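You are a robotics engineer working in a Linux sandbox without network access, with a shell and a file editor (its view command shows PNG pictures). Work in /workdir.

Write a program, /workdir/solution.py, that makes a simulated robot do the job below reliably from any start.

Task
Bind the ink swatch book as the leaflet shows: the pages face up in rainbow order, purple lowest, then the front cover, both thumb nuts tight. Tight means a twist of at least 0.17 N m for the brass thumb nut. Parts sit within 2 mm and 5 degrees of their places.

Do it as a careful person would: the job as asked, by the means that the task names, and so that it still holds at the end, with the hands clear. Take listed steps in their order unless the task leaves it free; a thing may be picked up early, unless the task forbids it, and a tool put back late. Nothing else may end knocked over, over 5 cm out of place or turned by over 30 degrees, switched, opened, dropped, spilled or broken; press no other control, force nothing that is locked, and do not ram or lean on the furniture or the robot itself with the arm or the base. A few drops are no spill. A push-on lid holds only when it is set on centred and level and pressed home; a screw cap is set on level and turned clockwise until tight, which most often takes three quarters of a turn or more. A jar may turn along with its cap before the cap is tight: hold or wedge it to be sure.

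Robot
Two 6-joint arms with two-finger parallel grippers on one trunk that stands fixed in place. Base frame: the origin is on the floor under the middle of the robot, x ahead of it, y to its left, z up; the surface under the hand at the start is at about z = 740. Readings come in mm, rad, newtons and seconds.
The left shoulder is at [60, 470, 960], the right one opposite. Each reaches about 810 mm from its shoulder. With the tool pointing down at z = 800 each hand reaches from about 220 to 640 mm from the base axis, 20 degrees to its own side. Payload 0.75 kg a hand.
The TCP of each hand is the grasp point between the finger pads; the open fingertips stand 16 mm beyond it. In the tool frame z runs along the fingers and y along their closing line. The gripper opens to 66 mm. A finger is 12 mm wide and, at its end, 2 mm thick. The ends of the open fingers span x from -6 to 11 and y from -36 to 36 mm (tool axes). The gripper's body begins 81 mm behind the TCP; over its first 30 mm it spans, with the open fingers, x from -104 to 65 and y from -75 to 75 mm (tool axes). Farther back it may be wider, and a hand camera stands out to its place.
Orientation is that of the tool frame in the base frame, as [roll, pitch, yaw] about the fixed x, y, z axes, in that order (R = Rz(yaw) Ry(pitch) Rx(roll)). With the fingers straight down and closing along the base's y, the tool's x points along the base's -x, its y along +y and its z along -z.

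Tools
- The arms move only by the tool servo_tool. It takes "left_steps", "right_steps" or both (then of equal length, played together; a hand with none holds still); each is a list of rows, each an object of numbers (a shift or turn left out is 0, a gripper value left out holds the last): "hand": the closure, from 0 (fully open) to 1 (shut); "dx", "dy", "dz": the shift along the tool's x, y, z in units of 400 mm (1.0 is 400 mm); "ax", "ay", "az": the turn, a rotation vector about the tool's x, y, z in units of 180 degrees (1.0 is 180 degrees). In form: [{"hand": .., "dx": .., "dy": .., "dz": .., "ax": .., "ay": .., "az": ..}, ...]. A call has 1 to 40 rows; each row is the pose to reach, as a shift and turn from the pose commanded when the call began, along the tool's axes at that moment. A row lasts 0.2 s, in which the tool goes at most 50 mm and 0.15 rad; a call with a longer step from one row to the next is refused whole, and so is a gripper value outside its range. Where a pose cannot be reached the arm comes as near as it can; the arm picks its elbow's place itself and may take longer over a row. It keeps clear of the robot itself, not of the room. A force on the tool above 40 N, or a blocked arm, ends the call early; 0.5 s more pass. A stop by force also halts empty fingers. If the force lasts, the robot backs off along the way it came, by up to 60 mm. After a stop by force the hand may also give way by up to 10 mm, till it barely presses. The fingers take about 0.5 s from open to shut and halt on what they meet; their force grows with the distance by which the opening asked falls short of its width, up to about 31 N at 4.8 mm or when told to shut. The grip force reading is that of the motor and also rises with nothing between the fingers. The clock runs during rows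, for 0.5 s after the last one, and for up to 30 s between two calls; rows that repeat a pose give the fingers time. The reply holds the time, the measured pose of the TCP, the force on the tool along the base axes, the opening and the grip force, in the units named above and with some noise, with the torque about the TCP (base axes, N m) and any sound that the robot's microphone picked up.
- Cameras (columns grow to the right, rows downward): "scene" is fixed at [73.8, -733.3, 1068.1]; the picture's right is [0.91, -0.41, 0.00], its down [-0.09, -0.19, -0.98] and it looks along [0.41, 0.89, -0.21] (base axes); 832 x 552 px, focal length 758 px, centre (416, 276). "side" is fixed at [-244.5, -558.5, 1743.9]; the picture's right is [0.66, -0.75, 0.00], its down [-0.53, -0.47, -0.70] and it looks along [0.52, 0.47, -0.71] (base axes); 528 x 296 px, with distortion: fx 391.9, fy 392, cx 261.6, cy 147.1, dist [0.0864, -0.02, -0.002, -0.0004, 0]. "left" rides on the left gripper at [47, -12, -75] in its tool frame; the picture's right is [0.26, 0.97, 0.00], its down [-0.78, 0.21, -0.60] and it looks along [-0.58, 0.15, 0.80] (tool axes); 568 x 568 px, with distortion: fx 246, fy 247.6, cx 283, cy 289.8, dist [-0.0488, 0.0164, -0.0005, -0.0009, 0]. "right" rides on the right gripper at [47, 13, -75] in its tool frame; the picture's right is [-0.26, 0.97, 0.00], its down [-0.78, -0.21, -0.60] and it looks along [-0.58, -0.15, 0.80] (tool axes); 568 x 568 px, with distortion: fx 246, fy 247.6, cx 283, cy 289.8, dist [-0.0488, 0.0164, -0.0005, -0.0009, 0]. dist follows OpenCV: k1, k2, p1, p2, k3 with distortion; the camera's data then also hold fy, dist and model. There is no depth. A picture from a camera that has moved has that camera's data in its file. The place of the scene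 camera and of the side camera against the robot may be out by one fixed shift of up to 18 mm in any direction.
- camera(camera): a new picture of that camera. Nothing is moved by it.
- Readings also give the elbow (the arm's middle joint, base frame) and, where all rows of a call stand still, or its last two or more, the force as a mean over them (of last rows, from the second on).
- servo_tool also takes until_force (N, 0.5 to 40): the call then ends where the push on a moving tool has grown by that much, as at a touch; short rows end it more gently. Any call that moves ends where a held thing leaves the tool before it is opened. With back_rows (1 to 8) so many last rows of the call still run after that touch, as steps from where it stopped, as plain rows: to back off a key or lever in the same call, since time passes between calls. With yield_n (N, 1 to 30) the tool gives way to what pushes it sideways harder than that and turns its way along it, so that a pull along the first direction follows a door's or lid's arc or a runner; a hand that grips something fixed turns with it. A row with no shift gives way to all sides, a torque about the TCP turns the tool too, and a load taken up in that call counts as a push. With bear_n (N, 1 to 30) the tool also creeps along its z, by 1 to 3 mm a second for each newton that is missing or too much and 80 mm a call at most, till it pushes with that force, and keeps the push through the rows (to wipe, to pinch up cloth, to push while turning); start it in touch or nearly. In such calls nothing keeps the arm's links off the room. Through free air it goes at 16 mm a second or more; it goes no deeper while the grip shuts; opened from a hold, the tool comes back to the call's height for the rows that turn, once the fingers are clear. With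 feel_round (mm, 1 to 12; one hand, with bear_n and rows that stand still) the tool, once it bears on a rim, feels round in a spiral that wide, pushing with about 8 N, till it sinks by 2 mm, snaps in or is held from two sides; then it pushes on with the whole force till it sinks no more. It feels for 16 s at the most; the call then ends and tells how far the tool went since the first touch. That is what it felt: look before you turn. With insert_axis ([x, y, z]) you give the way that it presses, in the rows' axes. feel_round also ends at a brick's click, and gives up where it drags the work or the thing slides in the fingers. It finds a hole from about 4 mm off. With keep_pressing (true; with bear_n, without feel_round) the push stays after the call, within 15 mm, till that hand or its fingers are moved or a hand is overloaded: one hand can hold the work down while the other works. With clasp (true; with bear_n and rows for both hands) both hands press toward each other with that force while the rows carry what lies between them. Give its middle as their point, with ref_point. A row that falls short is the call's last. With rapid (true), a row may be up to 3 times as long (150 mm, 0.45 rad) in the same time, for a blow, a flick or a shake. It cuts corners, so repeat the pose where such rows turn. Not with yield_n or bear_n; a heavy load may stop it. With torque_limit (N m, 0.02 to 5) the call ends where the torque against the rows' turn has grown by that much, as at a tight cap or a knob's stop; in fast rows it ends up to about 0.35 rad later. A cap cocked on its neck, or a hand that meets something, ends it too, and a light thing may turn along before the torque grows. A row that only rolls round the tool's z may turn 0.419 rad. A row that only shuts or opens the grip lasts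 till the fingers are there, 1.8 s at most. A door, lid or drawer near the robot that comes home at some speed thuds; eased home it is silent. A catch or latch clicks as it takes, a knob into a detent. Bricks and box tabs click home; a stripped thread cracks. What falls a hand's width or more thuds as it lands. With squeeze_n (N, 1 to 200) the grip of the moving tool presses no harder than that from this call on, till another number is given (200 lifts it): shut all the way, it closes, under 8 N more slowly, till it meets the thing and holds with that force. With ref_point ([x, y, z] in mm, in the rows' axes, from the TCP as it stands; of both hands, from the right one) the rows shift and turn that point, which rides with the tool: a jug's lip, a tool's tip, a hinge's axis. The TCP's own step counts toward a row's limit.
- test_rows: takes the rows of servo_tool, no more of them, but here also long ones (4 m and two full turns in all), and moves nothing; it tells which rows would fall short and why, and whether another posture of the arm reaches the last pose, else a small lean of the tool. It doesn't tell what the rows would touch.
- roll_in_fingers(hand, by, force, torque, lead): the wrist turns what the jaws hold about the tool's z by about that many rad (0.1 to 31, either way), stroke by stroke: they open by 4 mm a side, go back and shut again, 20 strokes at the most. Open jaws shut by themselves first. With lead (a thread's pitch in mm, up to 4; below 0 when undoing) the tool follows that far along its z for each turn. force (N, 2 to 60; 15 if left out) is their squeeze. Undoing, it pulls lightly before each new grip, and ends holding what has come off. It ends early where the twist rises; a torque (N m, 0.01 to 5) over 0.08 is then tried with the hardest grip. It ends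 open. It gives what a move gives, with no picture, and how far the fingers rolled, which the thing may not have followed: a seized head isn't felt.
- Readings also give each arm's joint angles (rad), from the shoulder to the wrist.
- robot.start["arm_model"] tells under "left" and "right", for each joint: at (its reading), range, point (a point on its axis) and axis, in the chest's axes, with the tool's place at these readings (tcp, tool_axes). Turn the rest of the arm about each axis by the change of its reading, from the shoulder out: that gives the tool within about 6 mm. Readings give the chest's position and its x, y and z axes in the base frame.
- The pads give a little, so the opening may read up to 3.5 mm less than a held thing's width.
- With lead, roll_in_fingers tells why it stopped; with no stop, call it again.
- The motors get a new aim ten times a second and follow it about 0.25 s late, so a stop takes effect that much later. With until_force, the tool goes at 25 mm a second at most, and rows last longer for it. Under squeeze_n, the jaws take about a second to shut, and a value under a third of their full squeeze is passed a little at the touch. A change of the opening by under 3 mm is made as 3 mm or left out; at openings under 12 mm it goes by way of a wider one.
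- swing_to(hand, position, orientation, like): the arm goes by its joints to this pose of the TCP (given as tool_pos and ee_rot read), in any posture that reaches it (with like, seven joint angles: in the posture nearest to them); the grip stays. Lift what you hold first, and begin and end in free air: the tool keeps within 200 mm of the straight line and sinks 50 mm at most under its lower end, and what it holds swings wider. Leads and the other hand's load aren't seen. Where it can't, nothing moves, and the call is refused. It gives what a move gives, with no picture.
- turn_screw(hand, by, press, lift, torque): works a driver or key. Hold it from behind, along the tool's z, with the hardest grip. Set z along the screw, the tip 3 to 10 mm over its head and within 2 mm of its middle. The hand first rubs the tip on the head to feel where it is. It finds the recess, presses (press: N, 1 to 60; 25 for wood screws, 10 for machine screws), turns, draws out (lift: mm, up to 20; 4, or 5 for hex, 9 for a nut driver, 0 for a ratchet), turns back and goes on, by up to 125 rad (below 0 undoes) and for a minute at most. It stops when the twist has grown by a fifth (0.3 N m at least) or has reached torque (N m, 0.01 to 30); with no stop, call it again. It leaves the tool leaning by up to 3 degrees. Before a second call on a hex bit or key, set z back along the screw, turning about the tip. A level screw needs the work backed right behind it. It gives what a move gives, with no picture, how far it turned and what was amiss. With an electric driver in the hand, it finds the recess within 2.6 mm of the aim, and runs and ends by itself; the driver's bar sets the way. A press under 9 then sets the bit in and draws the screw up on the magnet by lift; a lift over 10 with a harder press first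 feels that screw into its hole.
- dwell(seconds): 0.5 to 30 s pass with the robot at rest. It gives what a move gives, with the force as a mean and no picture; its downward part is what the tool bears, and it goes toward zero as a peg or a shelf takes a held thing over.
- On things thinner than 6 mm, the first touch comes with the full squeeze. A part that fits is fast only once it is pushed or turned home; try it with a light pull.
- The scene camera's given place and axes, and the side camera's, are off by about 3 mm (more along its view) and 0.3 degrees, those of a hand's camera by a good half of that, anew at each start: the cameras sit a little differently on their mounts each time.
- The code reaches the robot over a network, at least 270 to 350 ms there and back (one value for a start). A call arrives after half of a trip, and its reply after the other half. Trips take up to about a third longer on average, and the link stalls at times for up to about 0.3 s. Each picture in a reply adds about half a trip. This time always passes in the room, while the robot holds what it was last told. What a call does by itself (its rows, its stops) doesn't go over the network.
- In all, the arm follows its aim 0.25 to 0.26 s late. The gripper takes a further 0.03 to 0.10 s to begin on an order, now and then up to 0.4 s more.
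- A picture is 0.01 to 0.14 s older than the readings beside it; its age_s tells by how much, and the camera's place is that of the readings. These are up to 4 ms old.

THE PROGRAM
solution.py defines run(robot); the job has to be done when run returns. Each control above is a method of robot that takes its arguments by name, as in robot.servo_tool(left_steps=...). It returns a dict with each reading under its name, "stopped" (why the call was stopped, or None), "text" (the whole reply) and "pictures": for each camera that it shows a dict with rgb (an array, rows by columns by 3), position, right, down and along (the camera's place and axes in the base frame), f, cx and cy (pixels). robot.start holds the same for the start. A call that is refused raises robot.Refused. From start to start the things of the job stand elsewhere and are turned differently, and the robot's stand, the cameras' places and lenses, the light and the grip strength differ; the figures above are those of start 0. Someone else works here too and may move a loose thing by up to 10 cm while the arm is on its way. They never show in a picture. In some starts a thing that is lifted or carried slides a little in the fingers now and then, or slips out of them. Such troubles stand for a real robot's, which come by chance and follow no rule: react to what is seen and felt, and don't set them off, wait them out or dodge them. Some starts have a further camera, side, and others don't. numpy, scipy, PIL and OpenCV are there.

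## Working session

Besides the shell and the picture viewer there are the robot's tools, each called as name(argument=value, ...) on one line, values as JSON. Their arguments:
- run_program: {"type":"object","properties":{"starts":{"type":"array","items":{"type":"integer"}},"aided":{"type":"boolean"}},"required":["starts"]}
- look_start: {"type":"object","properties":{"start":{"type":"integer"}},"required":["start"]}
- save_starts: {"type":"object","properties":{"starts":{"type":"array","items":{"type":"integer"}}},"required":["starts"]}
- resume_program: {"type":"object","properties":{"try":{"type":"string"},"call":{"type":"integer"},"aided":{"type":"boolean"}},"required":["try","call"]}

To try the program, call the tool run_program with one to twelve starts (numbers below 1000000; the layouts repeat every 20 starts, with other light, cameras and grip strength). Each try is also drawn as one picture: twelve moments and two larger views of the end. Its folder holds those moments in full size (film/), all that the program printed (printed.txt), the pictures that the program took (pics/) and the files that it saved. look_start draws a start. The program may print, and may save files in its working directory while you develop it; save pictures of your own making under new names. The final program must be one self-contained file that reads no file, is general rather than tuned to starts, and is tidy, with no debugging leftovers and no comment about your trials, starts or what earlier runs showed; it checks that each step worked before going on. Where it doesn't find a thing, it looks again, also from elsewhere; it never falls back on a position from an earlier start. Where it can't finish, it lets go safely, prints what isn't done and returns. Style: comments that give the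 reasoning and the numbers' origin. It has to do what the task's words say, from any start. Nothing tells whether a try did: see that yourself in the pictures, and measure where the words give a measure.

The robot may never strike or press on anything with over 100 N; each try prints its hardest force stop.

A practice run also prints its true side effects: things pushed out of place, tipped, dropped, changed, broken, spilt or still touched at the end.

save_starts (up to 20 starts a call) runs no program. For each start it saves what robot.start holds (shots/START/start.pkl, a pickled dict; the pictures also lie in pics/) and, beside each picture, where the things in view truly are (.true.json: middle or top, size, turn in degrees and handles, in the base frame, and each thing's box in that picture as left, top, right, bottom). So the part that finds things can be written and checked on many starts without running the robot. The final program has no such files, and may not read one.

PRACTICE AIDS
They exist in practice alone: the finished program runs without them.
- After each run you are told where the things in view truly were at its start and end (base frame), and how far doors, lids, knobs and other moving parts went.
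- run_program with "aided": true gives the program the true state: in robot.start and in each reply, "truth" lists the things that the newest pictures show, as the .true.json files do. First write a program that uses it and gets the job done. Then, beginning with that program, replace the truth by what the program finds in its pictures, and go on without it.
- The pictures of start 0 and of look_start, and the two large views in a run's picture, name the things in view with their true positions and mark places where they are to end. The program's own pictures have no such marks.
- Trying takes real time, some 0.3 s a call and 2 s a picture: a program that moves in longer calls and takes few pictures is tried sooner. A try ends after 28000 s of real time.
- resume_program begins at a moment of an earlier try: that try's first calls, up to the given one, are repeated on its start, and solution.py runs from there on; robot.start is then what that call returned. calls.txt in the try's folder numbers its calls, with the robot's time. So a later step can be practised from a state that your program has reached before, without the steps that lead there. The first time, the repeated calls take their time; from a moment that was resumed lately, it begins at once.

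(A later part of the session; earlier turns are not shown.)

run_program(starts=[202,203,205,208,210,212,214,215,216,217,200,207])

```text
start 202: the program ran to its end; ended at 1795 s after 677 calls; force stops 0; side effects: none; picture: runs/032_start202/film.png
truly, at the start (base frame, mm): purple swatch page middle [416.0, -55.0, 761.0], turned -90.0 degrees; blue swatch page middle [504.0, 325.0, 761.0], turned -90.0 degrees; green swatch page middle [328.0, -55.0, 761.0], turned -90.0 degrees; yellow swatch page middle [328.0, 325.0, 761.0], turned -90.0 degrees; orange swatch page middle [504.0, -55.0, 761.0], turned -90.0 degrees; red swatch page middle [416.0, 325.0, 761.0], turned -90.0 degrees; front cover middle [512.0, 135.0, 761.0], turned -90.0 degrees; brass thumb nut middle [332.0, 187.0, 757.0], turned 69.0 degrees; brass thumb nut middle [332.0, 95.0, 757.0], turned -90.0 degrees; back cover with posts middle [420.0, 135.0, 780.0], turned -90.0 degrees; swatch book board middle [420.0, 135.0, 753.0], turned -90.0 degrees; leaf-stamped t-shirt middle [448.0, -306.0, 770.0], its own corners (two of the hem, then the upper outer ends) [[467.0, -258.0, 742.0], [462.0, -323.0, 741.0], [465.0, -390.0, 741.0], [409.0, -244.0, 741.0]], the middle of its top edge [437.0, -359.0, 767.0], 21% lying open; leaflet middle [688.0, 79.0, 873.0], turned -91.0 degrees
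truly, at the end (base frame, mm): purple swatch page middle [415.0, 137.0, 767.0], turned -91.0 degrees; blue swatch page middle [416.0, 137.0, 770.0], turned -91.0 degrees; green swatch page middle [415.0, 137.0, 773.0], turned -91.0 degrees; yellow swatch page middle [416.0, 137.0, 776.0], turned -90.0 degrees; orange swatch page middle [415.0, 138.0, 779.0], turned -91.0 degrees; red swatch page middle [415.0, 138.0, 782.0], turned -91.0 degrees; front cover middle [419.0, 138.0, 785.0], turned -91.0 degrees; brass thumb nut middle [434.0, 177.0, 794.0], turned 43.0 degrees; brass thumb nut middle [434.0, 97.0, 794.0], turned -114.0 degrees; leaf-stamped t-shirt middle [448.0, -306.0, 770.0], its own corners (two of the hem, then the upper outer ends) [[467.0, -258.0, 742.0], [462.0, -323.0, 741.0], [465.0, -390.0, 741.0], [409.0, -244.0, 741.0]], the middle of its top edge [437.0, -359.0, 767.0], 21% lying open; folded yellow t-shirt middle [400.0, -615.0, 771.0], turned -89.0 degrees; folded yellow t-shirt middle [410.0, -611.0, 750.0], turned -91.0 degrees; back cover with posts middle [419.0, 137.0, 780.0], turned -90.0 degrees; swatch book board middle [419.0, 136.0, 753.0], turned -90.0 degrees
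Done: the purple page
Done: the blue page
Done: the green page
Done: the yellow page
Done: the orange page
Done: the red page
Done: the cover
Done: one nut
Done: the other nut

start 203: the program ran to its end; ended at 1829 s after 739 calls; force stops 0; side effects: none; picture: runs/032_start203/film.png
truly, at the start (base frame, mm): purple swatch page middle [416.0, -5.0, 761.0], turned -90.0 degrees; blue swatch page middle [504.0, 375.0, 761.0], turned -90.0 degrees; green swatch page middle [328.0, -5.0, 761.0], turned -90.0 degrees; yellow swatch page middle [328.0, 375.0, 761.0], turned -90.0 degrees; orange swatch page middle [504.0, -5.0, 761.0], turned -90.0 degrees; red swatch page middle [416.0, 375.0, 761.0], turned -90.0 degrees; front cover middle [512.0, 185.0, 761.0], turned -90.0 degrees; brass thumb nut middle [332.0, 225.0, 757.0], turned -90.0 degrees; brass thumb nut middle [332.0, 145.0, 757.0], turned -90.0 degrees; back cover with posts middle [420.0, 185.0, 780.0], turned -90.0 degrees; swatch book board middle [420.0, 185.0, 753.0], turned -90.0 degrees; leaf-stamped t-shirt middle [448.0, -256.0, 770.0], its own corners (two of the hem, then the upper outer ends) [[467.0, -208.0, 742.0], [462.0, -273.0, 741.0], [465.0, -340.0, 741.0], [409.0, -194.0, 741.0]], the middle of its top edge [437.0, -309.0, 767.0], 21% lying open; leaflet middle [691.0, 104.0, 873.0], turned -94.0 degrees
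truly, at the end (base frame, mm): purple swatch page middle [416.0, 186.0, 767.0], turned -91.0 degrees; blue swatch page middle [416.0, 187.0, 770.0], turned -91.0 degrees; green swatch page middle [416.0, 187.0, 773.0], turned -91.0 degrees; yellow swatch page middle [416.0, 187.0, 776.0], turned -91.0 degrees; orange swatch page middle [416.0, 187.0, 779.0], turned -91.0 degrees; red swatch page middle [416.0, 187.0, 782.0], turned -91.0 degrees; front cover middle [420.0, 187.0, 785.0], turned -91.0 degrees; brass thumb nut middle [435.0, 226.0, 794.0], turned -170.0 degrees; brass thumb nut middle [434.0, 146.0, 794.0], turned -116.0 degrees; leaf-stamped t-shirt middle [448.0, -256.0, 770.0], its own corners (two of the hem, then the upper outer ends) [[467.0, -208.0, 742.0], [462.0, -273.0, 741.0], [465.0, -340.0, 741.0], [409.0, -194.0, 741.0]], the middle of its top edge [437.0, -309.0, 767.0], 21% lying open; folded yellow t-shirt middle [400.0, -565.0, 771.0], turned -89.0 degrees; folded yellow t-shirt middle [410.0, -560.0, 750.0], turned -91.0 degrees; back cover with posts middle [420.0, 186.0, 780.0], turned -90.0 degrees; swatch book board middle [420.0, 186.0, 753.0], turned -90.0 degrees
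Done: the purple page
Done: the blue page
Done: the green page
Done: the yellow page
Done: the orange page
Done: the red page
Done: the cover
Trying again: the nut is no longer where it was
Trying again: the grip on the nut part reads 0.0 mm
Trying again: the grip on the nut part reads 0.0 mm
Done: one nut
Done: the other nut

start 205: the program ran to its end; ended at 1784 s after 689 calls; force stops 0; side effects: none; picture: runs/032_start205/film.png
truly, at the start (base frame, mm): purple swatch page middle [416.0, -55.0, 761.0], turned -90.0 degrees; blue swatch page middle [504.0, 325.0, 761.0], turned -90.0 degrees; green swatch page middle [328.0, -55.0, 761.0], turned -90.0 degrees; yellow swatch page middle [328.0, 325.0, 761.0], turned -90.0 degrees; orange swatch page middle [504.0, -55.0, 761.0], turned -90.0 degrees; red swatch page middle [416.0, 325.0, 761.0], turned -90.0 degrees; front cover middle [512.0, 135.0, 761.0], turned -90.0 degrees; brass thumb nut middle [331.0, 167.0, 757.0], turned 14.0 degrees; brass thumb nut middle [319.0, 83.0, 757.0], turned -86.0 degrees; leaf-stamped t-shirt middle [448.0, -306.0, 770.0], its own corners (two of the hem, then the upper outer ends) [[467.0, -258.0, 742.0], [462.0, -323.0, 741.0], [465.0, -390.0, 741.0], [409.0, -244.0, 741.0]], the middle of its top edge [437.0, -359.0, 767.0], 21% lying open; back cover with posts middle [420.0, 135.0, 780.0], turned -90.0 degrees; swatch book board middle [420.0, 135.0, 753.0], turned -90.0 degrees
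truly, at the end (base frame, mm): purple swatch page middle [415.0, 138.0, 767.0], turned -91.0 degrees; blue swatch page middle [415.0, 138.0, 770.0], turned -90.0 degrees; green swatch page middle [415.0, 138.0, 773.0], turned -90.0 degrees; yellow swatch page middle [414.0, 138.0, 776.0], turned -90.0 degrees; orange swatch page middle [415.0, 138.0, 779.0], turned -90.0 degrees; red swatch page middle [415.0, 138.0, 782.0], turned -90.0 degrees; front cover middle [419.0, 138.0, 785.0], turned -91.0 degrees; brass thumb nut middle [434.0, 177.0, 794.0], turned -5.0 degrees; brass thumb nut middle [433.0, 97.0, 794.0], turned -107.0 degrees; leaf-stamped t-shirt middle [448.0, -306.0, 770.0], its own corners (two of the hem, then the upper outer ends) [[467.0, -258.0, 742.0], [462.0, -323.0, 741.0], [465.0, -390.0, 741.0], [409.0, -244.0, 741.0]], the middle of its top edge [437.0, -359.0, 767.0], 21% lying open; folded yellow t-shirt middle [400.0, -615.0, 771.0], turned -89.0 degrees; folded yellow t-shirt middle [410.0, -611.0, 750.0], turned -91.0 degrees; back cover with posts middle [419.0, 137.0, 780.0], turned -90.0 degrees; swatch book board middle [419.0, 137.0, 753.0], turned -90.0 degrees; leaflet middle [707.0, 184.0, 873.0], turned -91.0 degrees
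Done: the purple page
Done: the blue page
Done: the green page
Done: the yellow page
Done: the orange page
Done: the red page
Done: the cover
Done: one nut
Done: the other nut

start 208: the program ran to its end; ended at 1829 s after 697 calls; force stops 0; side effects: none; picture: runs/032_start208/film.png
truly, at the start (base frame, mm): purple swatch page middle [416.0, -55.0, 761.0], turned -90.0 degrees; blue swatch page middle [504.0, 325.0, 761.0], turned -90.0 degrees; green swatch page middle [328.0, -55.0, 761.0], turned -90.0 degrees; yellow swatch page middle [328.0, 325.0, 761.0], turned -90.0 degrees; orange swatch page middle [504.0, -55.0, 761.0], turned -90.0 degrees; red swatch page middle [416.0, 325.0, 761.0], turned -90.0 degrees; front cover middle [512.0, 135.0, 761.0], turned -90.0 degrees; brass thumb nut middle [332.0, 175.0, 757.0], turned -90.0 degrees; brass thumb nut middle [332.0, 95.0, 757.0], turned -90.0 degrees; back cover with posts middle [420.0, 135.0, 780.0], turned -90.0 degrees; swatch book board middle [420.0, 135.0, 753.0], turned -90.0 degrees; leaf-stamped t-shirt middle [448.0, -306.0, 770.0], its own corners (two of the hem, then the upper outer ends) [[467.0, -258.0, 742.0], [462.0, -323.0, 741.0], [465.0, -390.0, 741.0], [409.0, -244.0, 741.0]], the middle of its top edge [437.0, -359.0, 767.0], 21% lying open; leaflet middle [708.0, 89.0, 873.0], turned -90.0 degrees
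truly, at the end (base frame, mm): purple swatch page middle [415.0, 137.0, 767.0], turned -91.0 degrees; blue swatch page middle [415.0, 137.0, 770.0], turned -91.0 degrees; green swatch page middle [415.0, 137.0, 773.0], turned -91.0 degrees; yellow swatch page middle [416.0, 137.0, 776.0], turned -91.0 degrees; orange swatch page middle [415.0, 137.0, 779.0], turned -91.0 degrees; red swatch page middle [416.0, 138.0, 782.0], turned -91.0 degrees; front cover middle [420.0, 138.0, 785.0], turned -91.0 degrees; brass thumb nut middle [434.0, 177.0, 794.0], turned -110.0 degrees; brass thumb nut middle [434.0, 97.0, 794.0], turned -118.0 degrees; leaf-stamped t-shirt middle [448.0, -306.0, 770.0], its own corners (two of the hem, then the upper outer ends) [[467.0, -258.0, 742.0], [462.0, -323.0, 741.0], [465.0, -390.0, 741.0], [409.0, -244.0, 741.0]], the middle of its top edge [437.0, -359.0, 767.0], 21% lying open; folded yellow t-shirt middle [400.0, -615.0, 771.0], turned -89.0 degrees; folded yellow t-shirt middle [410.0, -611.0, 750.0], turned -91.0 degrees; back cover with posts middle [420.0, 137.0, 780.0], turned -90.0 degrees; swatch book board middle [420.0, 137.0, 753.0], turned -90.0 degrees
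Done: the purple page
Done: the blue page
Done: the green page
Done: the yellow page
Done: the orange page
Done: the red page
Done: the cover
Trying again: the nut is no longer where it was
Done: one nut
Done: the other nut

start 210: the program ran to its end; ended at 1856 s after 715 calls; force stops 0; side effects: none; picture: runs/032_start210/film.png
truly, at the start (base frame, mm): purple swatch page middle [416.0, -55.0, 761.0], turned -90.0 degrees; blue swatch page middle [504.0, 325.0, 761.0], turned -90.0 degrees; green swatch page middle [328.0, -55.0, 761.0], turned -90.0 degrees; yellow swatch page middle [328.0, 325.0, 761.0], turned -90.0 degrees; orange swatch page middle [504.0, -55.0, 761.0], turned -90.0 degrees; red swatch page middle [416.0, 325.0, 761.0], turned -90.0 degrees; front cover middle [512.0, 135.0, 761.0], turned -90.0 degrees; brass thumb nut middle [332.0, 175.0, 757.0], turned -90.0 degrees; brass thumb nut middle [332.0, 95.0, 757.0], turned -90.0 degrees; back cover with posts middle [420.0, 135.0, 780.0], turned -90.0 degrees; swatch book board middle [420.0, 135.0, 753.0], turned -90.0 degrees; leaf-stamped t-shirt middle [448.0, -306.0, 770.0], its own corners (two of the hem, then the upper outer ends) [[467.0, -258.0, 742.0], [462.0, -323.0, 741.0], [465.0, -390.0, 741.0], [409.0, -244.0, 741.0]], the middle of its top edge [437.0, -359.0, 767.0], 21% lying open; leaflet middle [689.0, 208.0, 873.0], turned -88.0 degrees
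truly, at the end (base frame, mm): purple swatch page middle [415.0, 137.0, 767.0], turned -91.0 degrees; blue swatch page middle [416.0, 137.0, 770.0], turned -91.0 degrees; green swatch page middle [415.0, 137.0, 773.0], turned -91.0 degrees; yellow swatch page middle [416.0, 136.0, 776.0], turned -91.0 degrees; orange swatch page middle [415.0, 137.0, 779.0], turned -91.0 degrees; red swatch page middle [415.0, 137.0, 782.0], turned -91.0 degrees; front cover middle [419.0, 138.0, 785.0], turned -91.0 degrees; brass thumb nut middle [434.0, 177.0, 794.0], turned -92.0 degrees; brass thumb nut middle [434.0, 97.0, 794.0], turned -121.0 degrees; leaf-stamped t-shirt middle [448.0, -306.0, 770.0], its own corners (two of the hem, then the upper outer ends) [[467.0, -258.0, 742.0], [462.0, -323.0, 741.0], [465.0, -390.0, 741.0], [409.0, -244.0, 741.0]], the middle of its top edge [437.0, -359.0, 767.0], 21% lying open; folded yellow t-shirt middle [400.0, -615.0, 771.0], turned -89.0 degrees; folded yellow t-shirt middle [410.0, -610.0, 750.0], turned -91.0 degrees; back cover with posts middle [420.0, 137.0, 780.0], turned -90.0 degrees; swatch book board middle [420.0, 137.0, 753.0], turned -90.0 degrees; leaflet middle [689.0, 208.0, 873.0], turned -88.0 degrees
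Done: the purple page
Done: the blue page
Done: the green page
Done: the yellow page
Done: the orange page
Done: the red page
Done: the cover
Done: one nut
Done: the other nut

start 212: the program ran to its end; ended at 2705 s after 1257 calls; force stops 0; side effects: none; picture: runs/032_start212/film.png
truly, at the start (base frame, mm): purple swatch page middle [416.0, -55.0, 761.0], turned -90.0 degrees; blue swatch page middle [504.0, 325.0, 761.0], turned -90.0 degrees; green swatch page middle [328.0, -55.0, 761.0], turned -90.0 degrees; yellow swatch page middle [328.0, 325.0, 761.0], turned -90.0 degrees; orange swatch page middle [504.0, -55.0, 761.0], turned -90.0 degrees; red swatch page middle [416.0, 325.0, 761.0], turned -90.0 degrees; front cover middle [512.0, 135.0, 761.0], turned -90.0 degrees; brass thumb nut middle [332.0, 175.0, 757.0], turned -90.0 degrees; brass thumb nut middle [332.0, 95.0, 757.0], turned -90.0 degrees; back cover with posts middle [420.0, 135.0, 780.0], turned -90.0 degrees; swatch book board middle [420.0, 135.0, 753.0], turned -90.0 degrees; leaf-stamped t-shirt middle [448.0, -306.0, 770.0], its own corners (two of the hem, then the upper outer ends) [[467.0, -258.0, 742.0], [462.0, -323.0, 741.0], [465.0, -390.0, 741.0], [409.0, -244.0, 741.0]], the middle of its top edge [437.0, -359.0, 767.0], 21% lying open; leaflet middle [692.0, 25.0, 873.0], turned -86.0 degrees
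truly, at the end (base frame, mm): purple swatch page middle [417.0, 136.0, 767.0], turned -90.0 degrees; blue swatch page middle [417.0, 136.0, 770.0], turned -90.0 degrees; green swatch page middle [416.0, 136.0, 773.0], turned -90.0 degrees; yellow swatch page middle [416.0, 136.0, 776.0], turned -91.0 degrees; orange swatch page middle [416.0, 136.0, 779.0], turned -91.0 degrees; red swatch page middle [417.0, 136.0, 782.0], turned -91.0 degrees; front cover middle [419.0, 136.0, 785.0], turned -91.0 degrees; brass thumb nut middle [435.0, 175.0, 794.0], turned -142.0 degrees; brass thumb nut middle [435.0, 95.0, 794.0], turned -157.0 degrees; leaf-stamped t-shirt middle [448.0, -306.0, 770.0], its own corners (two of the hem, then the upper outer ends) [[467.0, -258.0, 742.0], [462.0, -323.0, 741.0], [465.0, -390.0, 741.0], [409.0, -244.0, 741.0]], the middle of its top edge [437.0, -359.0, 767.0], 21% lying open; folded yellow t-shirt middle [400.0, -615.0, 771.0], turned -89.0 degrees; folded yellow t-shirt middle [410.0, -611.0, 750.0], turned -91.0 degrees; back cover with posts middle [420.0, 135.0, 780.0], turned -90.0 degrees; swatch book board middle [421.0, 135.0, 753.0], turned -90.0 degrees
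Done: the purple page
Done: the blue page
Done: the green page
Done: the yellow page
Done: the orange page
Done: the red page
Done: the cover
Trying again: the left arm stopped: stopped in row 3 (left hand): the held thing left the tool; the commanded pose is now the measured one
Done: one nut
Trying again: the nut is no longer where it was
Done: the other nut

start 214: the program ran to its end; ended at 1978 s after 728 calls; force stops 0; side effects: none; picture: runs/032_start214/film.png
truly, at the start (base frame, mm): purple swatch page middle [416.0, -55.0, 761.0], turned -90.0 degrees; blue swatch page middle [504.0, 325.0, 761.0], turned -90.0 degrees; green swatch page middle [328.0, -55.0, 761.0], turned -90.0 degrees; yellow swatch page middle [328.0, 325.0, 761.0], turned -90.0 degrees; orange swatch page middle [504.0, -55.0, 761.0], turned -90.0 degrees; red swatch page middle [416.0, 325.0, 761.0], turned -90.0 degrees; front cover middle [512.0, 135.0, 761.0], turned -90.0 degrees; brass thumb nut middle [332.0, 175.0, 757.0], turned -90.0 degrees; brass thumb nut middle [345.0, 81.0, 757.0], turned 77.0 degrees; back cover with posts middle [420.0, 135.0, 780.0], turned -90.0 degrees; swatch book board middle [420.0, 135.0, 753.0], turned -90.0 degrees; leaf-stamped t-shirt middle [448.0, -306.0, 770.0], its own corners (two of the hem, then the upper outer ends) [[467.0, -258.0, 742.0], [462.0, -323.0, 741.0], [465.0, -390.0, 741.0], [409.0, -244.0, 741.0]], the middle of its top edge [437.0, -359.0, 767.0], 21% lying open; leaflet middle [687.0, 46.0, 873.0], turned -87.0 degrees
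truly, at the end (base frame, mm): purple swatch page middle [415.0, 136.0, 767.0], turned -91.0 degrees; blue swatch page middle [415.0, 137.0, 770.0], turned -91.0 degrees; green swatch page middle [415.0, 137.0, 773.0], turned -91.0 degrees; yellow swatch page middle [415.0, 137.0, 776.0], turned -91.0 degrees; orange swatch page middle [415.0, 137.0, 779.0], turned -90.0 degrees; red swatch page middle [415.0, 137.0, 782.0], turned -91.0 degrees; front cover middle [419.0, 137.0, 785.0], turned -91.0 degrees; brass thumb nut middle [434.0, 176.0, 794.0], turned -110.0 degrees; brass thumb nut middle [434.0, 96.0, 794.0], turned 74.0 degrees; leaf-stamped t-shirt middle [448.0, -306.0, 770.0], its own corners (two of the hem, then the upper outer ends) [[467.0, -258.0, 742.0], [462.0, -323.0, 741.0], [465.0, -390.0, 741.0], [409.0, -244.0, 741.0]], the middle of its top edge [437.0, -359.0, 767.0], 21% lying open; folded yellow t-shirt middle [400.0, -615.0, 771.0], turned -89.0 degrees; folded yellow t-shirt middle [410.0, -611.0, 750.0], turned -91.0 degrees; back cover with posts middle [419.0, 137.0, 780.0], turned -90.0 degrees; swatch book board middle [419.0, 136.0, 753.0], turned -90.0 degrees
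Done: the purple page
Done: the blue page
Done: the green page
Done: the yellow page
Done: the orange page
Done: the red page
Done: the cover
Done: one nut
Done: the other nut

start 215: the program ran to its end; ended at 1764 s after 669 calls; force stops 0; side effects: none; picture: runs/032_start215/film.png
truly, at the start (base frame, mm): purple swatch page middle [416.0, -55.0, 761.0], turned -90.0 degrees; blue swatch page middle [504.0, 325.0, 761.0], turned -90.0 degrees; green swatch page middle [328.0, -55.0, 761.0], turned -90.0 degrees; yellow swatch page middle [328.0, 325.0, 761.0], turned -90.0 degrees; orange swatch page middle [504.0, -55.0, 761.0], turned -90.0 degrees; red swatch page middle [416.0, 325.0, 761.0], turned -90.0 degrees; front cover middle [512.0, 135.0, 761.0], turned -90.0 degrees; brass thumb nut middle [332.0, 175.0, 757.0], turned -90.0 degrees; brass thumb nut middle [350.0, 95.0, 757.0], turned -70.0 degrees; back cover with posts middle [420.0, 135.0, 780.0], turned -90.0 degrees; swatch book board middle [420.0, 135.0, 753.0], turned -90.0 degrees; leaf-stamped t-shirt middle [448.0, -306.0, 770.0], its own corners (two of the hem, then the upper outer ends) [[467.0, -258.0, 742.0], [462.0, -323.0, 741.0], [465.0, -390.0, 741.0], [409.0, -244.0, 741.0]], the middle of its top edge [437.0, -359.0, 767.0], 21% lying open; leaflet middle [678.0, 92.0, 873.0], turned -89.0 degrees
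truly, at the end (base frame, mm): purple swatch page middle [415.0, 138.0, 767.0], turned -91.0 degrees; blue swatch page middle [415.0, 138.0, 770.0], turned -91.0 degrees; green swatch page middle [416.0, 138.0, 773.0], turned -91.0 degrees; yellow swatch page middle [415.0, 138.0, 776.0], turned -91.0 degrees; orange swatch page middle [415.0, 138.0, 779.0], turned -91.0 degrees; red swatch page middle [415.0, 138.0, 782.0], turned -91.0 degrees; front cover middle [419.0, 138.0, 785.0], turned -91.0 degrees; brass thumb nut middle [434.0, 177.0, 794.0], turned -113.0 degrees; brass thumb nut middle [434.0, 97.0, 794.0], turned -125.0 degrees; leaf-stamped t-shirt middle [448.0, -306.0, 770.0], its own corners (two of the hem, then the upper outer ends) [[467.0, -258.0, 742.0], [462.0, -323.0, 741.0], [465.0, -390.0, 741.0], [409.0, -244.0, 741.0]], the middle of its top edge [437.0, -359.0, 767.0], 21% lying open; folded yellow t-shirt middle [400.0, -615.0, 771.0], turned -89.0 degrees; folded yellow t-shirt middle [410.0, -610.0, 750.0], turned -91.0 degrees; back cover with posts middle [419.0, 137.0, 780.0], turned -90.0 degrees; swatch book board middle [419.0, 137.0, 753.0], turned -90.0 degrees
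Done: the purple page
Done: the blue page
Done: the green page
Done: the yellow page
Done: the orange page
Done: the red page
Done: the cover
Done: one nut
Done: the other nut

start 216: the program ran to its end; ended at 2467 s after 1121 calls; force stops 0; side effects: none; picture: runs/032_start216/film.png
truly, at the start (base frame, mm): purple swatch page middle [416.0, -5.0, 761.0], turned -90.0 degrees; blue swatch page middle [504.0, 375.0, 761.0], turned -90.0 degrees; green swatch page middle [328.0, -5.0, 761.0], turned -90.0 degrees; yellow swatch page middle [328.0, 375.0, 761.0], turned -90.0 degrees; orange swatch page middle [504.0, -5.0, 761.0], turned -90.0 degrees; red swatch page middle [416.0, 375.0, 761.0], turned -90.0 degrees; front cover middle [512.0, 185.0, 761.0], turned -90.0 degrees; brass thumb nut middle [332.0, 225.0, 757.0], turned -90.0 degrees; brass thumb nut middle [313.0, 123.0, 757.0], turned -51.0 degrees; leaf-stamped t-shirt middle [448.0, -256.0, 770.0], its own corners (two of the hem, then the upper outer ends) [[467.0, -208.0, 742.0], [462.0, -273.0, 741.0], [465.0, -340.0, 741.0], [409.0, -194.0, 741.0]], the middle of its top edge [437.0, -309.0, 767.0], 21% lying open; back cover with posts middle [420.0, 185.0, 780.0], turned -90.0 degrees; swatch book board middle [420.0, 185.0, 753.0], turned -90.0 degrees; leaflet middle [690.0, 94.0, 873.0], turned -95.0 degrees
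truly, at the end (base frame, mm): purple swatch page middle [416.0, 185.0, 767.0], turned -90.0 degrees; blue swatch page middle [417.0, 185.0, 770.0], turned -90.0 degrees; green swatch page middle [417.0, 185.0, 773.0], turned -90.0 degrees; yellow swatch page middle [416.0, 186.0, 776.0], turned -90.0 degrees; orange swatch page middle [416.0, 185.0, 779.0], turned -91.0 degrees; red swatch page middle [416.0, 186.0, 782.0], turned -90.0 degrees; front cover middle [420.0, 186.0, 785.0], turned -90.0 degrees; brass thumb nut middle [435.0, 225.0, 794.0], turned -134.0 degrees; brass thumb nut middle [435.0, 145.0, 794.0], turned -69.0 degrees; folded yellow t-shirt middle [400.0, -565.0, 771.0], turned -89.0 degrees; leaf-stamped t-shirt middle [448.0, -256.0, 770.0], its own corners (two of the hem, then the upper outer ends) [[467.0, -208.0, 742.0], [462.0, -273.0, 741.0], [465.0, -340.0, 741.0], [409.0, -194.0, 741.0]], the middle of its top edge [437.0, -309.0, 767.0], 21% lying open; folded yellow t-shirt middle [410.0, -561.0, 750.0], turned -91.0 degrees; back cover with posts middle [420.0, 185.0, 780.0], turned -90.0 degrees; swatch book board middle [420.0, 185.0, 753.0], turned -90.0 degrees
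Done: the purple page
Done: the blue page
Done: the green page
Done: the yellow page
Done: the orange page
Done: the red page
Done: the cover
Done: one nut
Trying again: the nut is no longer where it was
Done: the other nut

start 217: the program ran to its end; ended at 2193 s after 880 calls; force stops 0; side effects: none; picture: runs/032_start217/film.png
truly, at the start (base frame, mm): purple swatch page middle [366.0, -155.0, 761.0], turned -90.0 degrees; blue swatch page middle [454.0, 225.0, 761.0], turned -90.0 degrees; green swatch page middle [278.0, -155.0, 761.0], turned -90.0 degrees; yellow swatch page middle [278.0, 225.0, 761.0], turned -90.0 degrees; orange swatch page middle [454.0, -155.0, 761.0], turned -90.0 degrees; red swatch page middle [366.0, 225.0, 761.0], turned -90.0 degrees; front cover middle [462.0, 35.0, 761.0], turned -90.0 degrees; brass thumb nut middle [282.0, 75.0, 757.0], turned -90.0 degrees; brass thumb nut middle [282.0, -5.0, 757.0], turned -90.0 degrees; back cover with posts middle [370.0, 35.0, 780.0], turned -90.0 degrees; swatch book board middle [370.0, 35.0, 753.0], turned -90.0 degrees; leaf-stamped t-shirt middle [398.0, -406.0, 770.0], its own corners (two of the hem, then the upper outer ends) [[417.0, -358.0, 742.0], [412.0, -423.0, 741.0], [415.0, -490.0, 741.0], [359.0, -344.0, 741.0]], the middle of its top edge [387.0, -459.0, 767.0], 21% lying open; leaflet middle [625.0, -95.0, 873.0], turned -88.0 degrees
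truly, at the end (base frame, mm): purple swatch page middle [366.0, 36.0, 767.0], turned -91.0 degrees; blue swatch page middle [366.0, 36.0, 770.0], turned -91.0 degrees; green swatch page middle [365.0, 36.0, 773.0], turned -90.0 degrees; yellow swatch page middle [366.0, 36.0, 776.0], turned -91.0 degrees; orange swatch page middle [366.0, 35.0, 779.0], turned -91.0 degrees; red swatch page middle [365.0, 36.0, 782.0], turned -91.0 degrees; front cover middle [369.0, 36.0, 785.0], turned -91.0 degrees; brass thumb nut middle [384.0, -5.0, 794.0], turned -139.0 degrees; brass thumb nut middle [384.0, 75.0, 794.0], turned -110.0 degrees; leaf-stamped t-shirt middle [398.0, -406.0, 770.0], its own corners (two of the hem, then the upper outer ends) [[417.0, -358.0, 742.0], [412.0, -423.0, 741.0], [415.0, -490.0, 741.0], [359.0, -344.0, 741.0]], the middle of its top edge [387.0, -459.0, 767.0], 21% lying open; folded yellow t-shirt middle [350.0, -715.0, 771.0], turned -89.0 degrees; folded yellow t-shirt middle [360.0, -711.0, 750.0], turned -91.0 degrees; back cover with posts middle [369.0, 35.0, 780.0], turned -91.0 degrees; swatch book board middle [369.0, 36.0, 753.0], turned -90.0 degrees; leaflet middle [625.0, -95.0, 873.0], turned -88.0 degrees
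Done: the purple page
Trying again: the left arm stopped: stopped in row 10 (left hand): the held thing left the tool; the commanded pose is now the measured one
Done: the blue page
Done: the green page
Done: the yellow page
Trying again: the right arm stays 1.6 mm off its aim
Done: the orange page
Done: the red page
Done: the cover
Done: one nut
Done: the other nut

start 200: the program ran to its end; ended at 2023 s after 760 calls; force stops 0; side effects: none; picture: runs/032_start200/film.png
truly, at the start (base frame, mm): purple swatch page middle [416.0, -155.0, 761.0], turned -90.0 degrees; blue swatch page middle [504.0, 225.0, 761.0], turned -90.0 degrees; green swatch page middle [328.0, -155.0, 761.0], turned -90.0 degrees; yellow swatch page middle [328.0, 225.0, 761.0], turned -90.0 degrees; orange swatch page middle [504.0, -155.0, 761.0], turned -90.0 degrees; red swatch page middle [416.0, 225.0, 761.0], turned -90.0 degrees; front cover middle [512.0, 35.0, 761.0], turned -90.0 degrees; brass thumb nut middle [332.0, 75.0, 757.0], turned -90.0 degrees; brass thumb nut middle [332.0, -5.0, 757.0], turned -90.0 degrees; back cover with posts middle [420.0, 35.0, 780.0], turned -90.0 degrees; swatch book board middle [420.0, 35.0, 753.0], turned -90.0 degrees; leaf-stamped t-shirt middle [448.0, -406.0, 770.0], its own corners (two of the hem, then the upper outer ends) [[467.0, -358.0, 742.0], [462.0, -423.0, 741.0], [465.0, -490.0, 741.0], [409.0, -344.0, 741.0]], the middle of its top edge [437.0, -459.0, 767.0], 21% lying open; leaflet middle [696.0, -10.0, 873.0], turned -90.0 degrees
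truly, at the end (base frame, mm): purple swatch page middle [414.0, 35.0, 767.0], turned -91.0 degrees; blue swatch page middle [415.0, 35.0, 770.0], turned -91.0 degrees; green swatch page middle [415.0, 34.0, 773.0], turned -91.0 degrees; yellow swatch page middle [414.0, 35.0, 776.0], turned -91.0 degrees; orange swatch page middle [415.0, 35.0, 779.0], turned -91.0 degrees; red swatch page middle [415.0, 35.0, 782.0], turned -91.0 degrees; front cover middle [419.0, 36.0, 785.0], turned -91.0 degrees; brass thumb nut middle [433.0, -5.0, 794.0], turned -112.0 degrees; brass thumb nut middle [434.0, 75.0, 794.0], turned -106.0 degrees; leaf-stamped t-shirt middle [448.0, -406.0, 770.0], its own corners (two of the hem, then the upper outer ends) [[467.0, -358.0, 742.0], [462.0, -423.0, 741.0], [465.0, -490.0, 741.0], [409.0, -344.0, 741.0]], the middle of its top edge [437.0, -459.0, 767.0], 21% lying open; folded yellow t-shirt middle [400.0, -715.0, 771.0], turned -89.0 degrees; folded yellow t-shirt middle [410.0, -711.0, 750.0], turned -91.0 degrees; back cover with posts middle [419.0, 35.0, 780.0], turned -91.0 degrees; swatch book board middle [419.0, 35.0, 753.0], turned -90.0 degrees
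Done: the purple page
Done: the blue page
Done: the green page
Done: the yellow page
Done: the orange page
Done: the red page
Done: the cover
Done: one nut
Trying again: the right arm stopped: stopped in row 6 (right hand): the held thing left the tool; the commanded pose is now the measured one
Done: the other nut

start 207: the program ran to its end; ended at 2213 s after 831 calls; force stops 0; side effects: none; picture: runs/032_start207/film.png
truly, at the start (base frame, mm): purple swatch page middle [516.0, -105.0, 761.0], turned -90.0 degrees; blue swatch page middle [604.0, 275.0, 761.0], turned -90.0 degrees; green swatch page middle [428.0, -105.0, 761.0], turned -90.0 degrees; yellow swatch page middle [428.0, 275.0, 761.0], turned -90.0 degrees; orange swatch page middle [604.0, -105.0, 761.0], turned -90.0 degrees; red swatch page middle [516.0, 275.0, 761.0], turned -90.0 degrees; front cover middle [612.0, 85.0, 761.0], turned -90.0 degrees; brass thumb nut middle [412.0, 139.0, 757.0], turned 38.0 degrees; brass thumb nut middle [421.0, 57.0, 757.0], turned 71.0 degrees; back cover with posts middle [520.0, 85.0, 780.0], turned -90.0 degrees; swatch book board middle [520.0, 85.0, 753.0], turned -90.0 degrees; leaf-stamped t-shirt middle [548.0, -356.0, 770.0], its own corners (two of the hem, then the upper outer ends) [[567.0, -307.0, 742.0], [562.0, -373.0, 741.0], [565.0, -440.0, 741.0], [509.0, -293.0, 741.0]], the middle of its top edge [537.0, -409.0, 767.0], 21% lying open
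truly, at the end (base frame, mm): purple swatch page middle [513.0, 86.0, 767.0], turned -90.0 degrees; blue swatch page middle [513.0, 86.0, 770.0], turned -90.0 degrees; green swatch page middle [513.0, 86.0, 773.0], turned -90.0 degrees; yellow swatch page middle [513.0, 86.0, 776.0], turned -90.0 degrees; orange swatch page middle [514.0, 88.0, 779.0], turned -91.0 degrees; red swatch page middle [513.0, 87.0, 782.0], turned -91.0 degrees; front cover middle [517.0, 87.0, 785.0], turned -91.0 degrees; brass thumb nut middle [532.0, 47.0, 794.0], turned 3.0 degrees; brass thumb nut middle [532.0, 127.0, 794.0], turned 48.0 degrees; leaf-stamped t-shirt middle [548.0, -356.0, 770.0], its own corners (two of the hem, then the upper outer ends) [[567.0, -307.0, 742.0], [562.0, -373.0, 741.0], [565.0, -440.0, 741.0], [509.0, -293.0, 741.0]], the middle of its top edge [537.0, -409.0, 767.0], 21% lying open; folded yellow t-shirt middle [500.0, -664.0, 771.0], turned -89.0 degrees; folded yellow t-shirt middle [510.0, -660.0, 750.0], turned -91.0 degrees; back cover with posts middle [517.0, 87.0, 780.0], turned -90.0 degrees; swatch book board middle [517.0, 87.0, 753.0], turned -90.0 degrees
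Trying again: the left arm stopped: stopped in row 6 (left hand): the held thing left the tool; the commanded pose is now the measured one
Done: the purple page
Done: the blue page
Done: the green page
Done: the yellow page
Done: the orange page
Done: the red page
Done: the cover
Done: one nut
Done: the other nut
```

```bash
cd /workdir; cat tmp/tight.py; python3 tmp/tight.py 032_start202 032_start203 032_start205 032_start208 032_start210 032_start212 032_start214 032_start215 032_start216 032_start217 032_start200 032_start207 | cut -c1-260
```

```text
import sys,pickle,numpy as np,glob
np.set_printoptions(precision=2,suppress=True,linewidth=220)
for run in sys.argv[1:]:
    L=pickle.load(open(f'runs/{run}/log.pkl','rb')); print('==',run); seq=None
    for n,name,k,r in L:
        if name!='servo_tool': continue
        side=[x for x in k if x.endswith('_steps')][0][:-6]; rows=k[side+'_steps']
        if k.get('squeeze_n',0)>15: seq=[]; n0=n; continue
        if seq is not None:
            if 'hand' in rows[0]: print(n0,' '.join(seq)); seq=None
            else: seq.append(f"{r[side+'_moment'][2]:.2f}")
        if 'torque_limit' in k and r['stopped']: print('   stop',n,r['stopped'][:18])
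== 032_start202
277 0.03 -0.04 -0.01 0.02 0.02 -0.01
   stop 445 stopped in row 23 
451 0.08 0.00 -0.07 0.06 0.09 0.19 0.18 0.24 0.24 0.27 0.25 0.28 0.26 0.35 0.37
486 0.03 -0.01 0.02 0.00 0.03
   stop 656 stopped in row 30 
663 0.20 0.19 0.20 0.27 0.22 0.28 0.30 0.38
== 032_start203
288 
305 
322 0.00 0.02 0.00 0.02 -0.01 -0.01 0.03 0.02
   stop 486 stopped in row 18 
492 0.17 0.17 0.22 0.24 0.25 0.25 0.31 0.31 0.35 0.36
   stop 517 stopped in row 12 
522 0.21 0.24 0.21 0.16 0.11 0.02 0.03 -0.02 0.10 0.22 0.40 0.35
553 0.00 -0.01 -0.01 0.00 0.01 0.02 -0.02
   stop 717 stopped in row 30 
724 0.21 0.20 0.18 0.25 0.32 0.32 0.31 0.35 0.35
== 032_start205
271 -0.05 0.03 -0.01 0.00 0.02 0.01 0.03 0.02
   stop 446 stopped in row 7 (
452 0.09 0.06 0.01 -0.11 0.12 0.17 0.20 0.20 0.21 0.26 0.31 0.29 0.27 0.32 0.38
486 0.01 -0.02 0.02 -0.02 -0.01 0.01 0.03 0.00
   stop 660 stopped in row 9 (
666 0.17 0.21 0.14 0.13 0.02 0.05 0.00 -0.01 0.10 0.18 0.24 0.26 0.29 0.28 0.27 0.34 0.35
== 032_start208
288 0.00 -0.04 0.01 0.03 0.00 -0.02
   stop 459 stopped in row 19 
465 0.16 0.23 0.24 0.27 0.29 0.36 0.35
493 0.01 0.00 0.03 0.05 0.04 0.00 0.03 -0.02
   stop 672 stopped in row 13 
   stop 678 stopped in row 15 
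683 0.18 0.26 0.26 0.29 0.31 0.29 0.34 0.35
== 032_start210
256 0.01 0.02 0.02 -0.04 0.00 -0.02
   stop 426 stopped in row 7 (
432 0.00 -0.03 -0.05 0.00 0.14 0.15 0.19 0.18 0.26 0.29 0.28 0.32 0.28 0.34 0.36
467 0.05 -0.02 -0.01 0.03 0.00 0.00 0.01 0.00 -0.01
   stop 649 stopped in row 14 
   stop 656 stopped in row 15 
661 0.18 0.24 0.21 0.27 0.26 0.27 0.23 0.19 0.15 0.12 0.14 0.13 0.06 0.00 -0.04 -0.02 0.10 0.29 0.30 0.35 0.39
   stop 697 stopped in row 7 (
702 -0.03 -0.09 0.02 0.18 0.30 0.36 0.39
== 032_start212
259 -0.01 0.03 0.02 0.00 0.01
   stop 425 stopped in row 28 
432 0.14 0.14 0.12 0.15 0.08 0.10 0.03 0.04 -0.01 -0.09 0.09 0.17 0.18 0.24 0.22 0.24 0.19 0.23 0.31 0.29 0.20 0.23 0.20 0.21 0.18 0.15 0.12 0.11 0.06 0.03 0.03 0.02 -0.06 0.01 0.15 0.19
474 -0.03 -0.04 0.05 0.20 0.34 0.31 0.28 0.30 0.24 0.23 0.22 0.20 0.17 0.08 0.06 0.06 0.11 0.14 0.17 0.14 0.21 0.24 0.20 0.16 0.17 0.19 0.03 0.02 0.06 0.08 0.06 0.05 0.11 0.07 -0.16 -0.14
522 0.10 0.10 0.06 0.03 0.01 -0.03 -0.04 0.17 0.26 0.30 0.23 0.25 0.23 0.24 0.20 0.20 0.07 0.17 0.07 0.10 0.10 0.15 0.21 0.17 -0.01 0.00 0.17 0.23 0.13 0.22 0.27 0.38 0.22 0.06 0.12 0.14
564 0.11 0.11 0.09 0.06 0.03 0.00 -0.04 -0.05 0.04 0.21 0.31 0.30 0.28 0.27 0.26 0.20 0.22 0.21 0.07 0.06 0.12 0.10 0.17 0.14 0.20 0.24 -0.02 0.04 0.19 0.18 0.19 0.29 0.34 0.21 0.04 0.08
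606 0.14 0.16 0.12 0.04 0.05 0.09 0.00 -0.04 -0.07 0.03 0.19 0.29 0.27 0.24 0.22 0.22 0.25 0.24 0.19 0.09 0.09 0.09 0.13 0.18 0.17 0.19 0.20 0.20 0.32 0.18 -0.13 -0.06 -0.02 -0.03 0.08 0.10
649 0.17 0.17 0.15 0.08 0.06 0.05 0.05 0.00 0.00 -0.12 0.05 0.15 0.26 0.27 0.27 0.27 0.31 0.18 0.23 0.18 0.08 0.06 0.07 0.13 0.18 0.16 0.20 0.21 0.19 0.43 0.17 -0.08 -0.05 -0.01 0.01 -0.02
691 0.24 0.22 0.17 0.18 0.14 0.11 0.09 0.02 0.04 0.00 -0.07 0.08 0.15 0.29 0.24 0.27 0.27 0.28 0.23 0.23 0.16 0.24 0.10 0.11 0.10 0.18 0.16 0.20 0.24 0.28 0.35 0.13 -0.10 -0.11 -0.01 0.01
733 0.22 0.25 0.19 0.20 0.20 0.04 0.15 0.14 0.06 0.11 0.11 0.15 0.19 0.16 0.21 0.21 0.17 0.04 0.19 0.24 0.25 0.26 0.12 0.22 0.23 0.23 -0.05 -0.05 -0.07 -0.06 -0.05 -0.04 0.03 0.02
   stop 779 stopped in row 12 
784 0.27 0.19 0.19 0.18 0.19 0.15 0.13 0.12 0.07 0.06 0.03 -0.05 -0.07 -0.08 0.07 0.28 0.32 0.27 0.24 0.22 0.24 0.23 0.24 0.12 0.12 0.05 0.12 0.09 0.20 0.19 0.24 0.20 0.33 0.49
850 -0.03 -0.01 0.00 0.01 0.00 0.02 0.00
   stop 1018 stopped in row 31 
1024 0.18 0.14 0.23 0.24 0.21 0.16 0.20 0.16 0.14 0.15 0.07 0.12 0.00 0.01 -0.04 -0.07 0.07 0.15 0.24 0.28 0.30 0.34 0.29 0.32 0.28 0.24 0.25 0.23 0.24 0.02 0.15 0.08 -0.01 0.08 0.08 0.16
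1065 0.07 0.03 0.02 0.00 -0.06 0.02 0.15 0.29 0.30 0.25 0.20 0.20 0.20 0.17 0.13 0.09 0.15 0.08 0.05 -0.01 -0.06 0.03 0.09 0.21 0.29 0.28 0.26 0.30 0.22 0.22 0.19 0.15 0.15 0.11 0.03 0.08
1107 0.08 0.11 0.05 0.04 0.01 -0.02 -0.06 0.03 0.16 0.27 0.28 0.26 0.20 0.29 0.26 0.21 0.20 0.04 0.13 0.12 0.12 0.21 0.18 0.15 0.23 0.18 0.14 0.22 0.05 0.13 0.16 0.13 -0.03 -0.04 0.04 0.10
1149 0.17 0.23 0.22 0.19 0.10 0.12 0.07 0.10 0.06 0.03 -0.03 -0.04 -0.07 0.12 0.27 0.32 0.28 0.29 0.25 0.24 0.25 0.22 0.03 0.04 0.11 0.11 0.14 0.17 0.18 0.12 0.04 0.04 0.13 0.20 0.17 0.18
1191 0.37 0.28 0.20 0.21 0.17 0.14 0.13 0.10 0.08 0.05 0.02 0.02 0.00 -0.03 0.05 0.26 0.19 0.36 0.29 0.28 0.26 0.24 0.23 0.07 0.10 0.06 0.06 0.09 0.15 0.14 0.03 0.03 0.04 0.14 0.20 0.19
1233 0.25 0.28 0.29 0.27 0.24 0.21 0.20 0.16 0.05 0.08 0.08 0.13 0.15 0.24 0.25 0.28 0.34 0.38
== 032_start214
291 -0.02 -0.01 0.00 0.02 0.00 0.02
   stop 468 stopped in row 29 
473 0.14 0.16 0.19 0.18 0.25 0.25 0.27 0.35 0.33
502 0.04 -0.01 0.02 0.00 0.03 0.00 0.02 0.04 0.01 -0.03 -0.04
   stop 698 stopped in row 11 
705 0.16 0.16 0.07 0.06 -0.01 -0.01 -0.12 0.08 0.16 0.17 0.20 0.23 0.29 0.32 0.27 0.30 0.37
== 032_start215
270 0.00 -0.04 0.02 0.04 0.07 0.00 0.03
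   stop 439 stopped in row 29 
445 0.16 0.19 0.21 0.25 0.23 0.26 0.30 0.31 0.31 0.40
474 0.00 0.03 -0.01 0.01 0.01 0.05 0.00 0.00
   stop 648 stopped in row 4 (
655 0.15 0.21 0.25 0.23 0.26 0.31 0.35 0.33
== 032_start216
253 0.03 -0.02 0.01 0.01 0.01 0.02 0.03
   stop 436 stopped in row 30 
443 0.14 0.18 0.17 0.26 0.22 0.23 0.17 0.23 0.17 0.04 0.13 0.14 0.08 0.10 0.13 0.15 0.20 0.15 -0.01 0.28 0.36 0.25 0.10 -0.14 -0.07 0.00 0.02 0.10 0.06 0.14 0.08 0.12 -0.13 -0.11 -0.15 -0.15
485 0.03 -0.03 -0.11 0.04 0.16 0.25 0.28 0.25 0.27 0.25 0.23 0.24 0.18 0.08 0.19 0.03 0.12 0.07 0.15 0.16 0.20 0.23 0.01 0.06 -0.11 -0.08 -0.03 0.00 0.06 -0.02 0.13 0.08 0.04 -0.19 -0.13 -0.08
526 0.10 0.04 -0.02 -0.01 0.03 0.14 0.28 0.32 0.26 0.26 0.22 0.25 0.20 0.22 0.18 0.17 0.06 0.13 0.10 0.13 0.17 0.16 0.18 0.14 0.36 0.16 -0.10 0.03 0.06 0.02 -0.08 0.11 0.11 0.14 -0.14 -0.13
568 0.11 0.06 0.03 0.03 0.00 -0.06 0.08 0.21 0.32 0.29 0.20 0.21 0.19 0.16 0.20 0.12 0.11 0.08 0.07 0.03 0.00 -0.06 0.08 0.15 0.22 0.33 0.22 0.27 0.24 0.21 0.18 0.10 0.15 0.30 0.08 0.05
610 0.17 0.12 0.04 0.04 -0.01 -0.05 -0.09 0.01 0.09 0.27 0.31 0.29 0.29 0.28 0.22 0.26 0.24 0.20 0.12 0.09 0.04 0.09 0.15 0.17 0.21 0.19 0.16 0.39 0.17 -0.06 -0.06 -0.03 0.03 0.08 0.04 0.20
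653 0.20 0.18 0.11 0.13 -0.01 0.05 0.05 -0.05 0.03 0.09 0.14 0.25 0.28 0.22 0.26 0.22 0.23 0.22 0.19 0.38 0.10 0.03 0.09 0.16 0.19 0.23 0.12 0.34 0.30 0.14 -0.11 -0.05 -0.04 -0.04 0.04 0.09
696 0.21 0.17 0.19 0.16 0.10 0.10 0.05 0.01 0.00 -0.09 0.09 0.14 0.24 0.28 0.23 0.18 0.25 0.23 0.22 0.19 0.15 0.11 0.06 0.12 0.17 0.14 0.21 0.17 0.22 0.38 0.15 -0.10 -0.09 -0.06 -0.01 0.03
   stop 749 stopped in row 19 
759 0.21 0.26 0.24 0.15 0.17 0.06 0.03 0.05 0.02 0.03 -0.02 -0.02 0.10 0.29 0.30 0.31 0.26 0.27 0.26 0.21 0.23 0.11 0.17 0.06 0.09 0.13 0.15 0.18 0.18 0.21 0.23 0.01 0.20 0.27 0.32 0.35
829 -0.02 -0.02 0.01 0.00 -0.02 0.01
   stop 1001 stopped in row 8 (
1008 0.08 0.06 0.01 -0.06 0.01 0.03 0.09 0.17 0.14 0.22 0.26 0.23 0.28 0.30 0.32 0.34 0.31 0.27 0.28 0.25 0.27 0.27 0.24 0.24 0.04 0.10 0.05 0.08 0.12 0.15 0.19 0.17 -0.02 0.06 0.14 0.20
1050 0.11 0.29 0.29 0.29 0.26 0.24 0.22 0.23 0.22 0.20 0.04 0.10 0.04 0.11 0.14 0.23 0.21 0.20 -0.01 0.15 0.22 0.16 0.21 0.17 0.14 0.15 0.02 0.17 0.12 0.11 -0.14 -0.14 -0.14 -0.12 -0.08 -0.11
1092 -0.01 -0.08 0.03 0.16 0.29 0.26 0.28 0.21 0.25 0.19 0.19 0.15 0.11 0.09 0.08 0.06 -0.02 -0.02 -0.03 0.16 0.28 0.33 0.35
== 032_start217
334 -0.01 0.00 0.03 -0.01 0.01
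   stop 521 stopped in row 36 
527 0.02 -0.05 0.07 0.19 0.17 0.15 0.23 0.23 0.28 0.25 0.25 0.33 0.33 0.32 0.35
   stop 558 stopped in row 17 
   stop 565 stopped in row 11 
571 0.37 0.42
596 0.00 -0.04 0.05 -0.03 -0.02 0.02
   stop 663 stopped in row 14 
   stop 728 stopped in row 16 
   stop 795 stopped in row 12 
800 0.03 0.02 0.08 0.05 0.04 0.05 0.03 0.04 0.06 0.06 0.05 0.03 0.02 0.06 0.03 0.06 0.02 0.00 0.04 0.02 0.03 0.04 0.05 0.03 0.04 0.06 0.09 0.06 0.01 0.07 0.02 0.04 0.01 0.04 0.01 0.04
842 0.05 0.04 0.03 0.03 0.09 0.05 0.05 0.06 0.07 0.08 0.06 0.01 0.06 0.06 0.07 0.07 0.08 0.12 0.09 0.13 0.13 0.11 0.16 0.20 0.24 0.21 0.24 0.28 0.31 0.28 0.36 0.38
== 032_start200
270 0.02 0.01 0.00 0.02 -0.03 -0.02
   stop 433 stopped in row 24 
438 0.15 0.18 0.15 0.11 0.10 0.04 -0.04 0.03 0.19 0.21 0.19 0.23 0.25 0.23 0.33 0.33 0.37
481 0.03
501 0.04 -0.01 0.01 0.01 -0.01 -0.03 0.01 0.01
   stop 543 stopped in row 11 
   stop 563 stopped in row 12 
   stop 581 stopped in row 11 
   stop 608 stopped in row 11 
   stop 638 stopped in row 11 
   stop 668 stopped in row 12 
   stop 674 stopped in row 14 
   stop 704 stopped in row 11 
709 0.05 0.04 0.01 0.03 0.01 0.03 0.07 0.05 0.05 0.05 0.05 0.10 0.08 0.12 0.14 0.13 0.09 0.20 0.23 0.24 0.26 0.28 0.26 0.22 0.19 0.17 0.17 0.05 0.10 0.03 -0.05 0.10 0.20 0.29 0.34
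749 -0.06 0.10 0.26 0.34 0.38
== 032_start207
334 0.01 0.02 0.03 -0.02 0.00 0.01
   stop 359 stopped in row 26 
   stop 371 stopped in row 8 (
   stop 416 stopped in row 30 
   stop 522 stopped in row 36 
529 -0.03 -0.03 0.08 0.14 0.19 0.22 0.19 0.24 0.23 0.26 0.31 0.26 0.35 0.33
566 -0.02 0.02 -0.02 0.01 0.02 0.03
   stop 797 stopped in row 20 
803 -0.01 0.04 0.04 0.03 0.03 0.05 0.02 0.05 0.09 0.07 0.12 0.12 0.13 0.17 0.17 0.18 0.20 0.25 0.28 0.28 0.37 0.32
```

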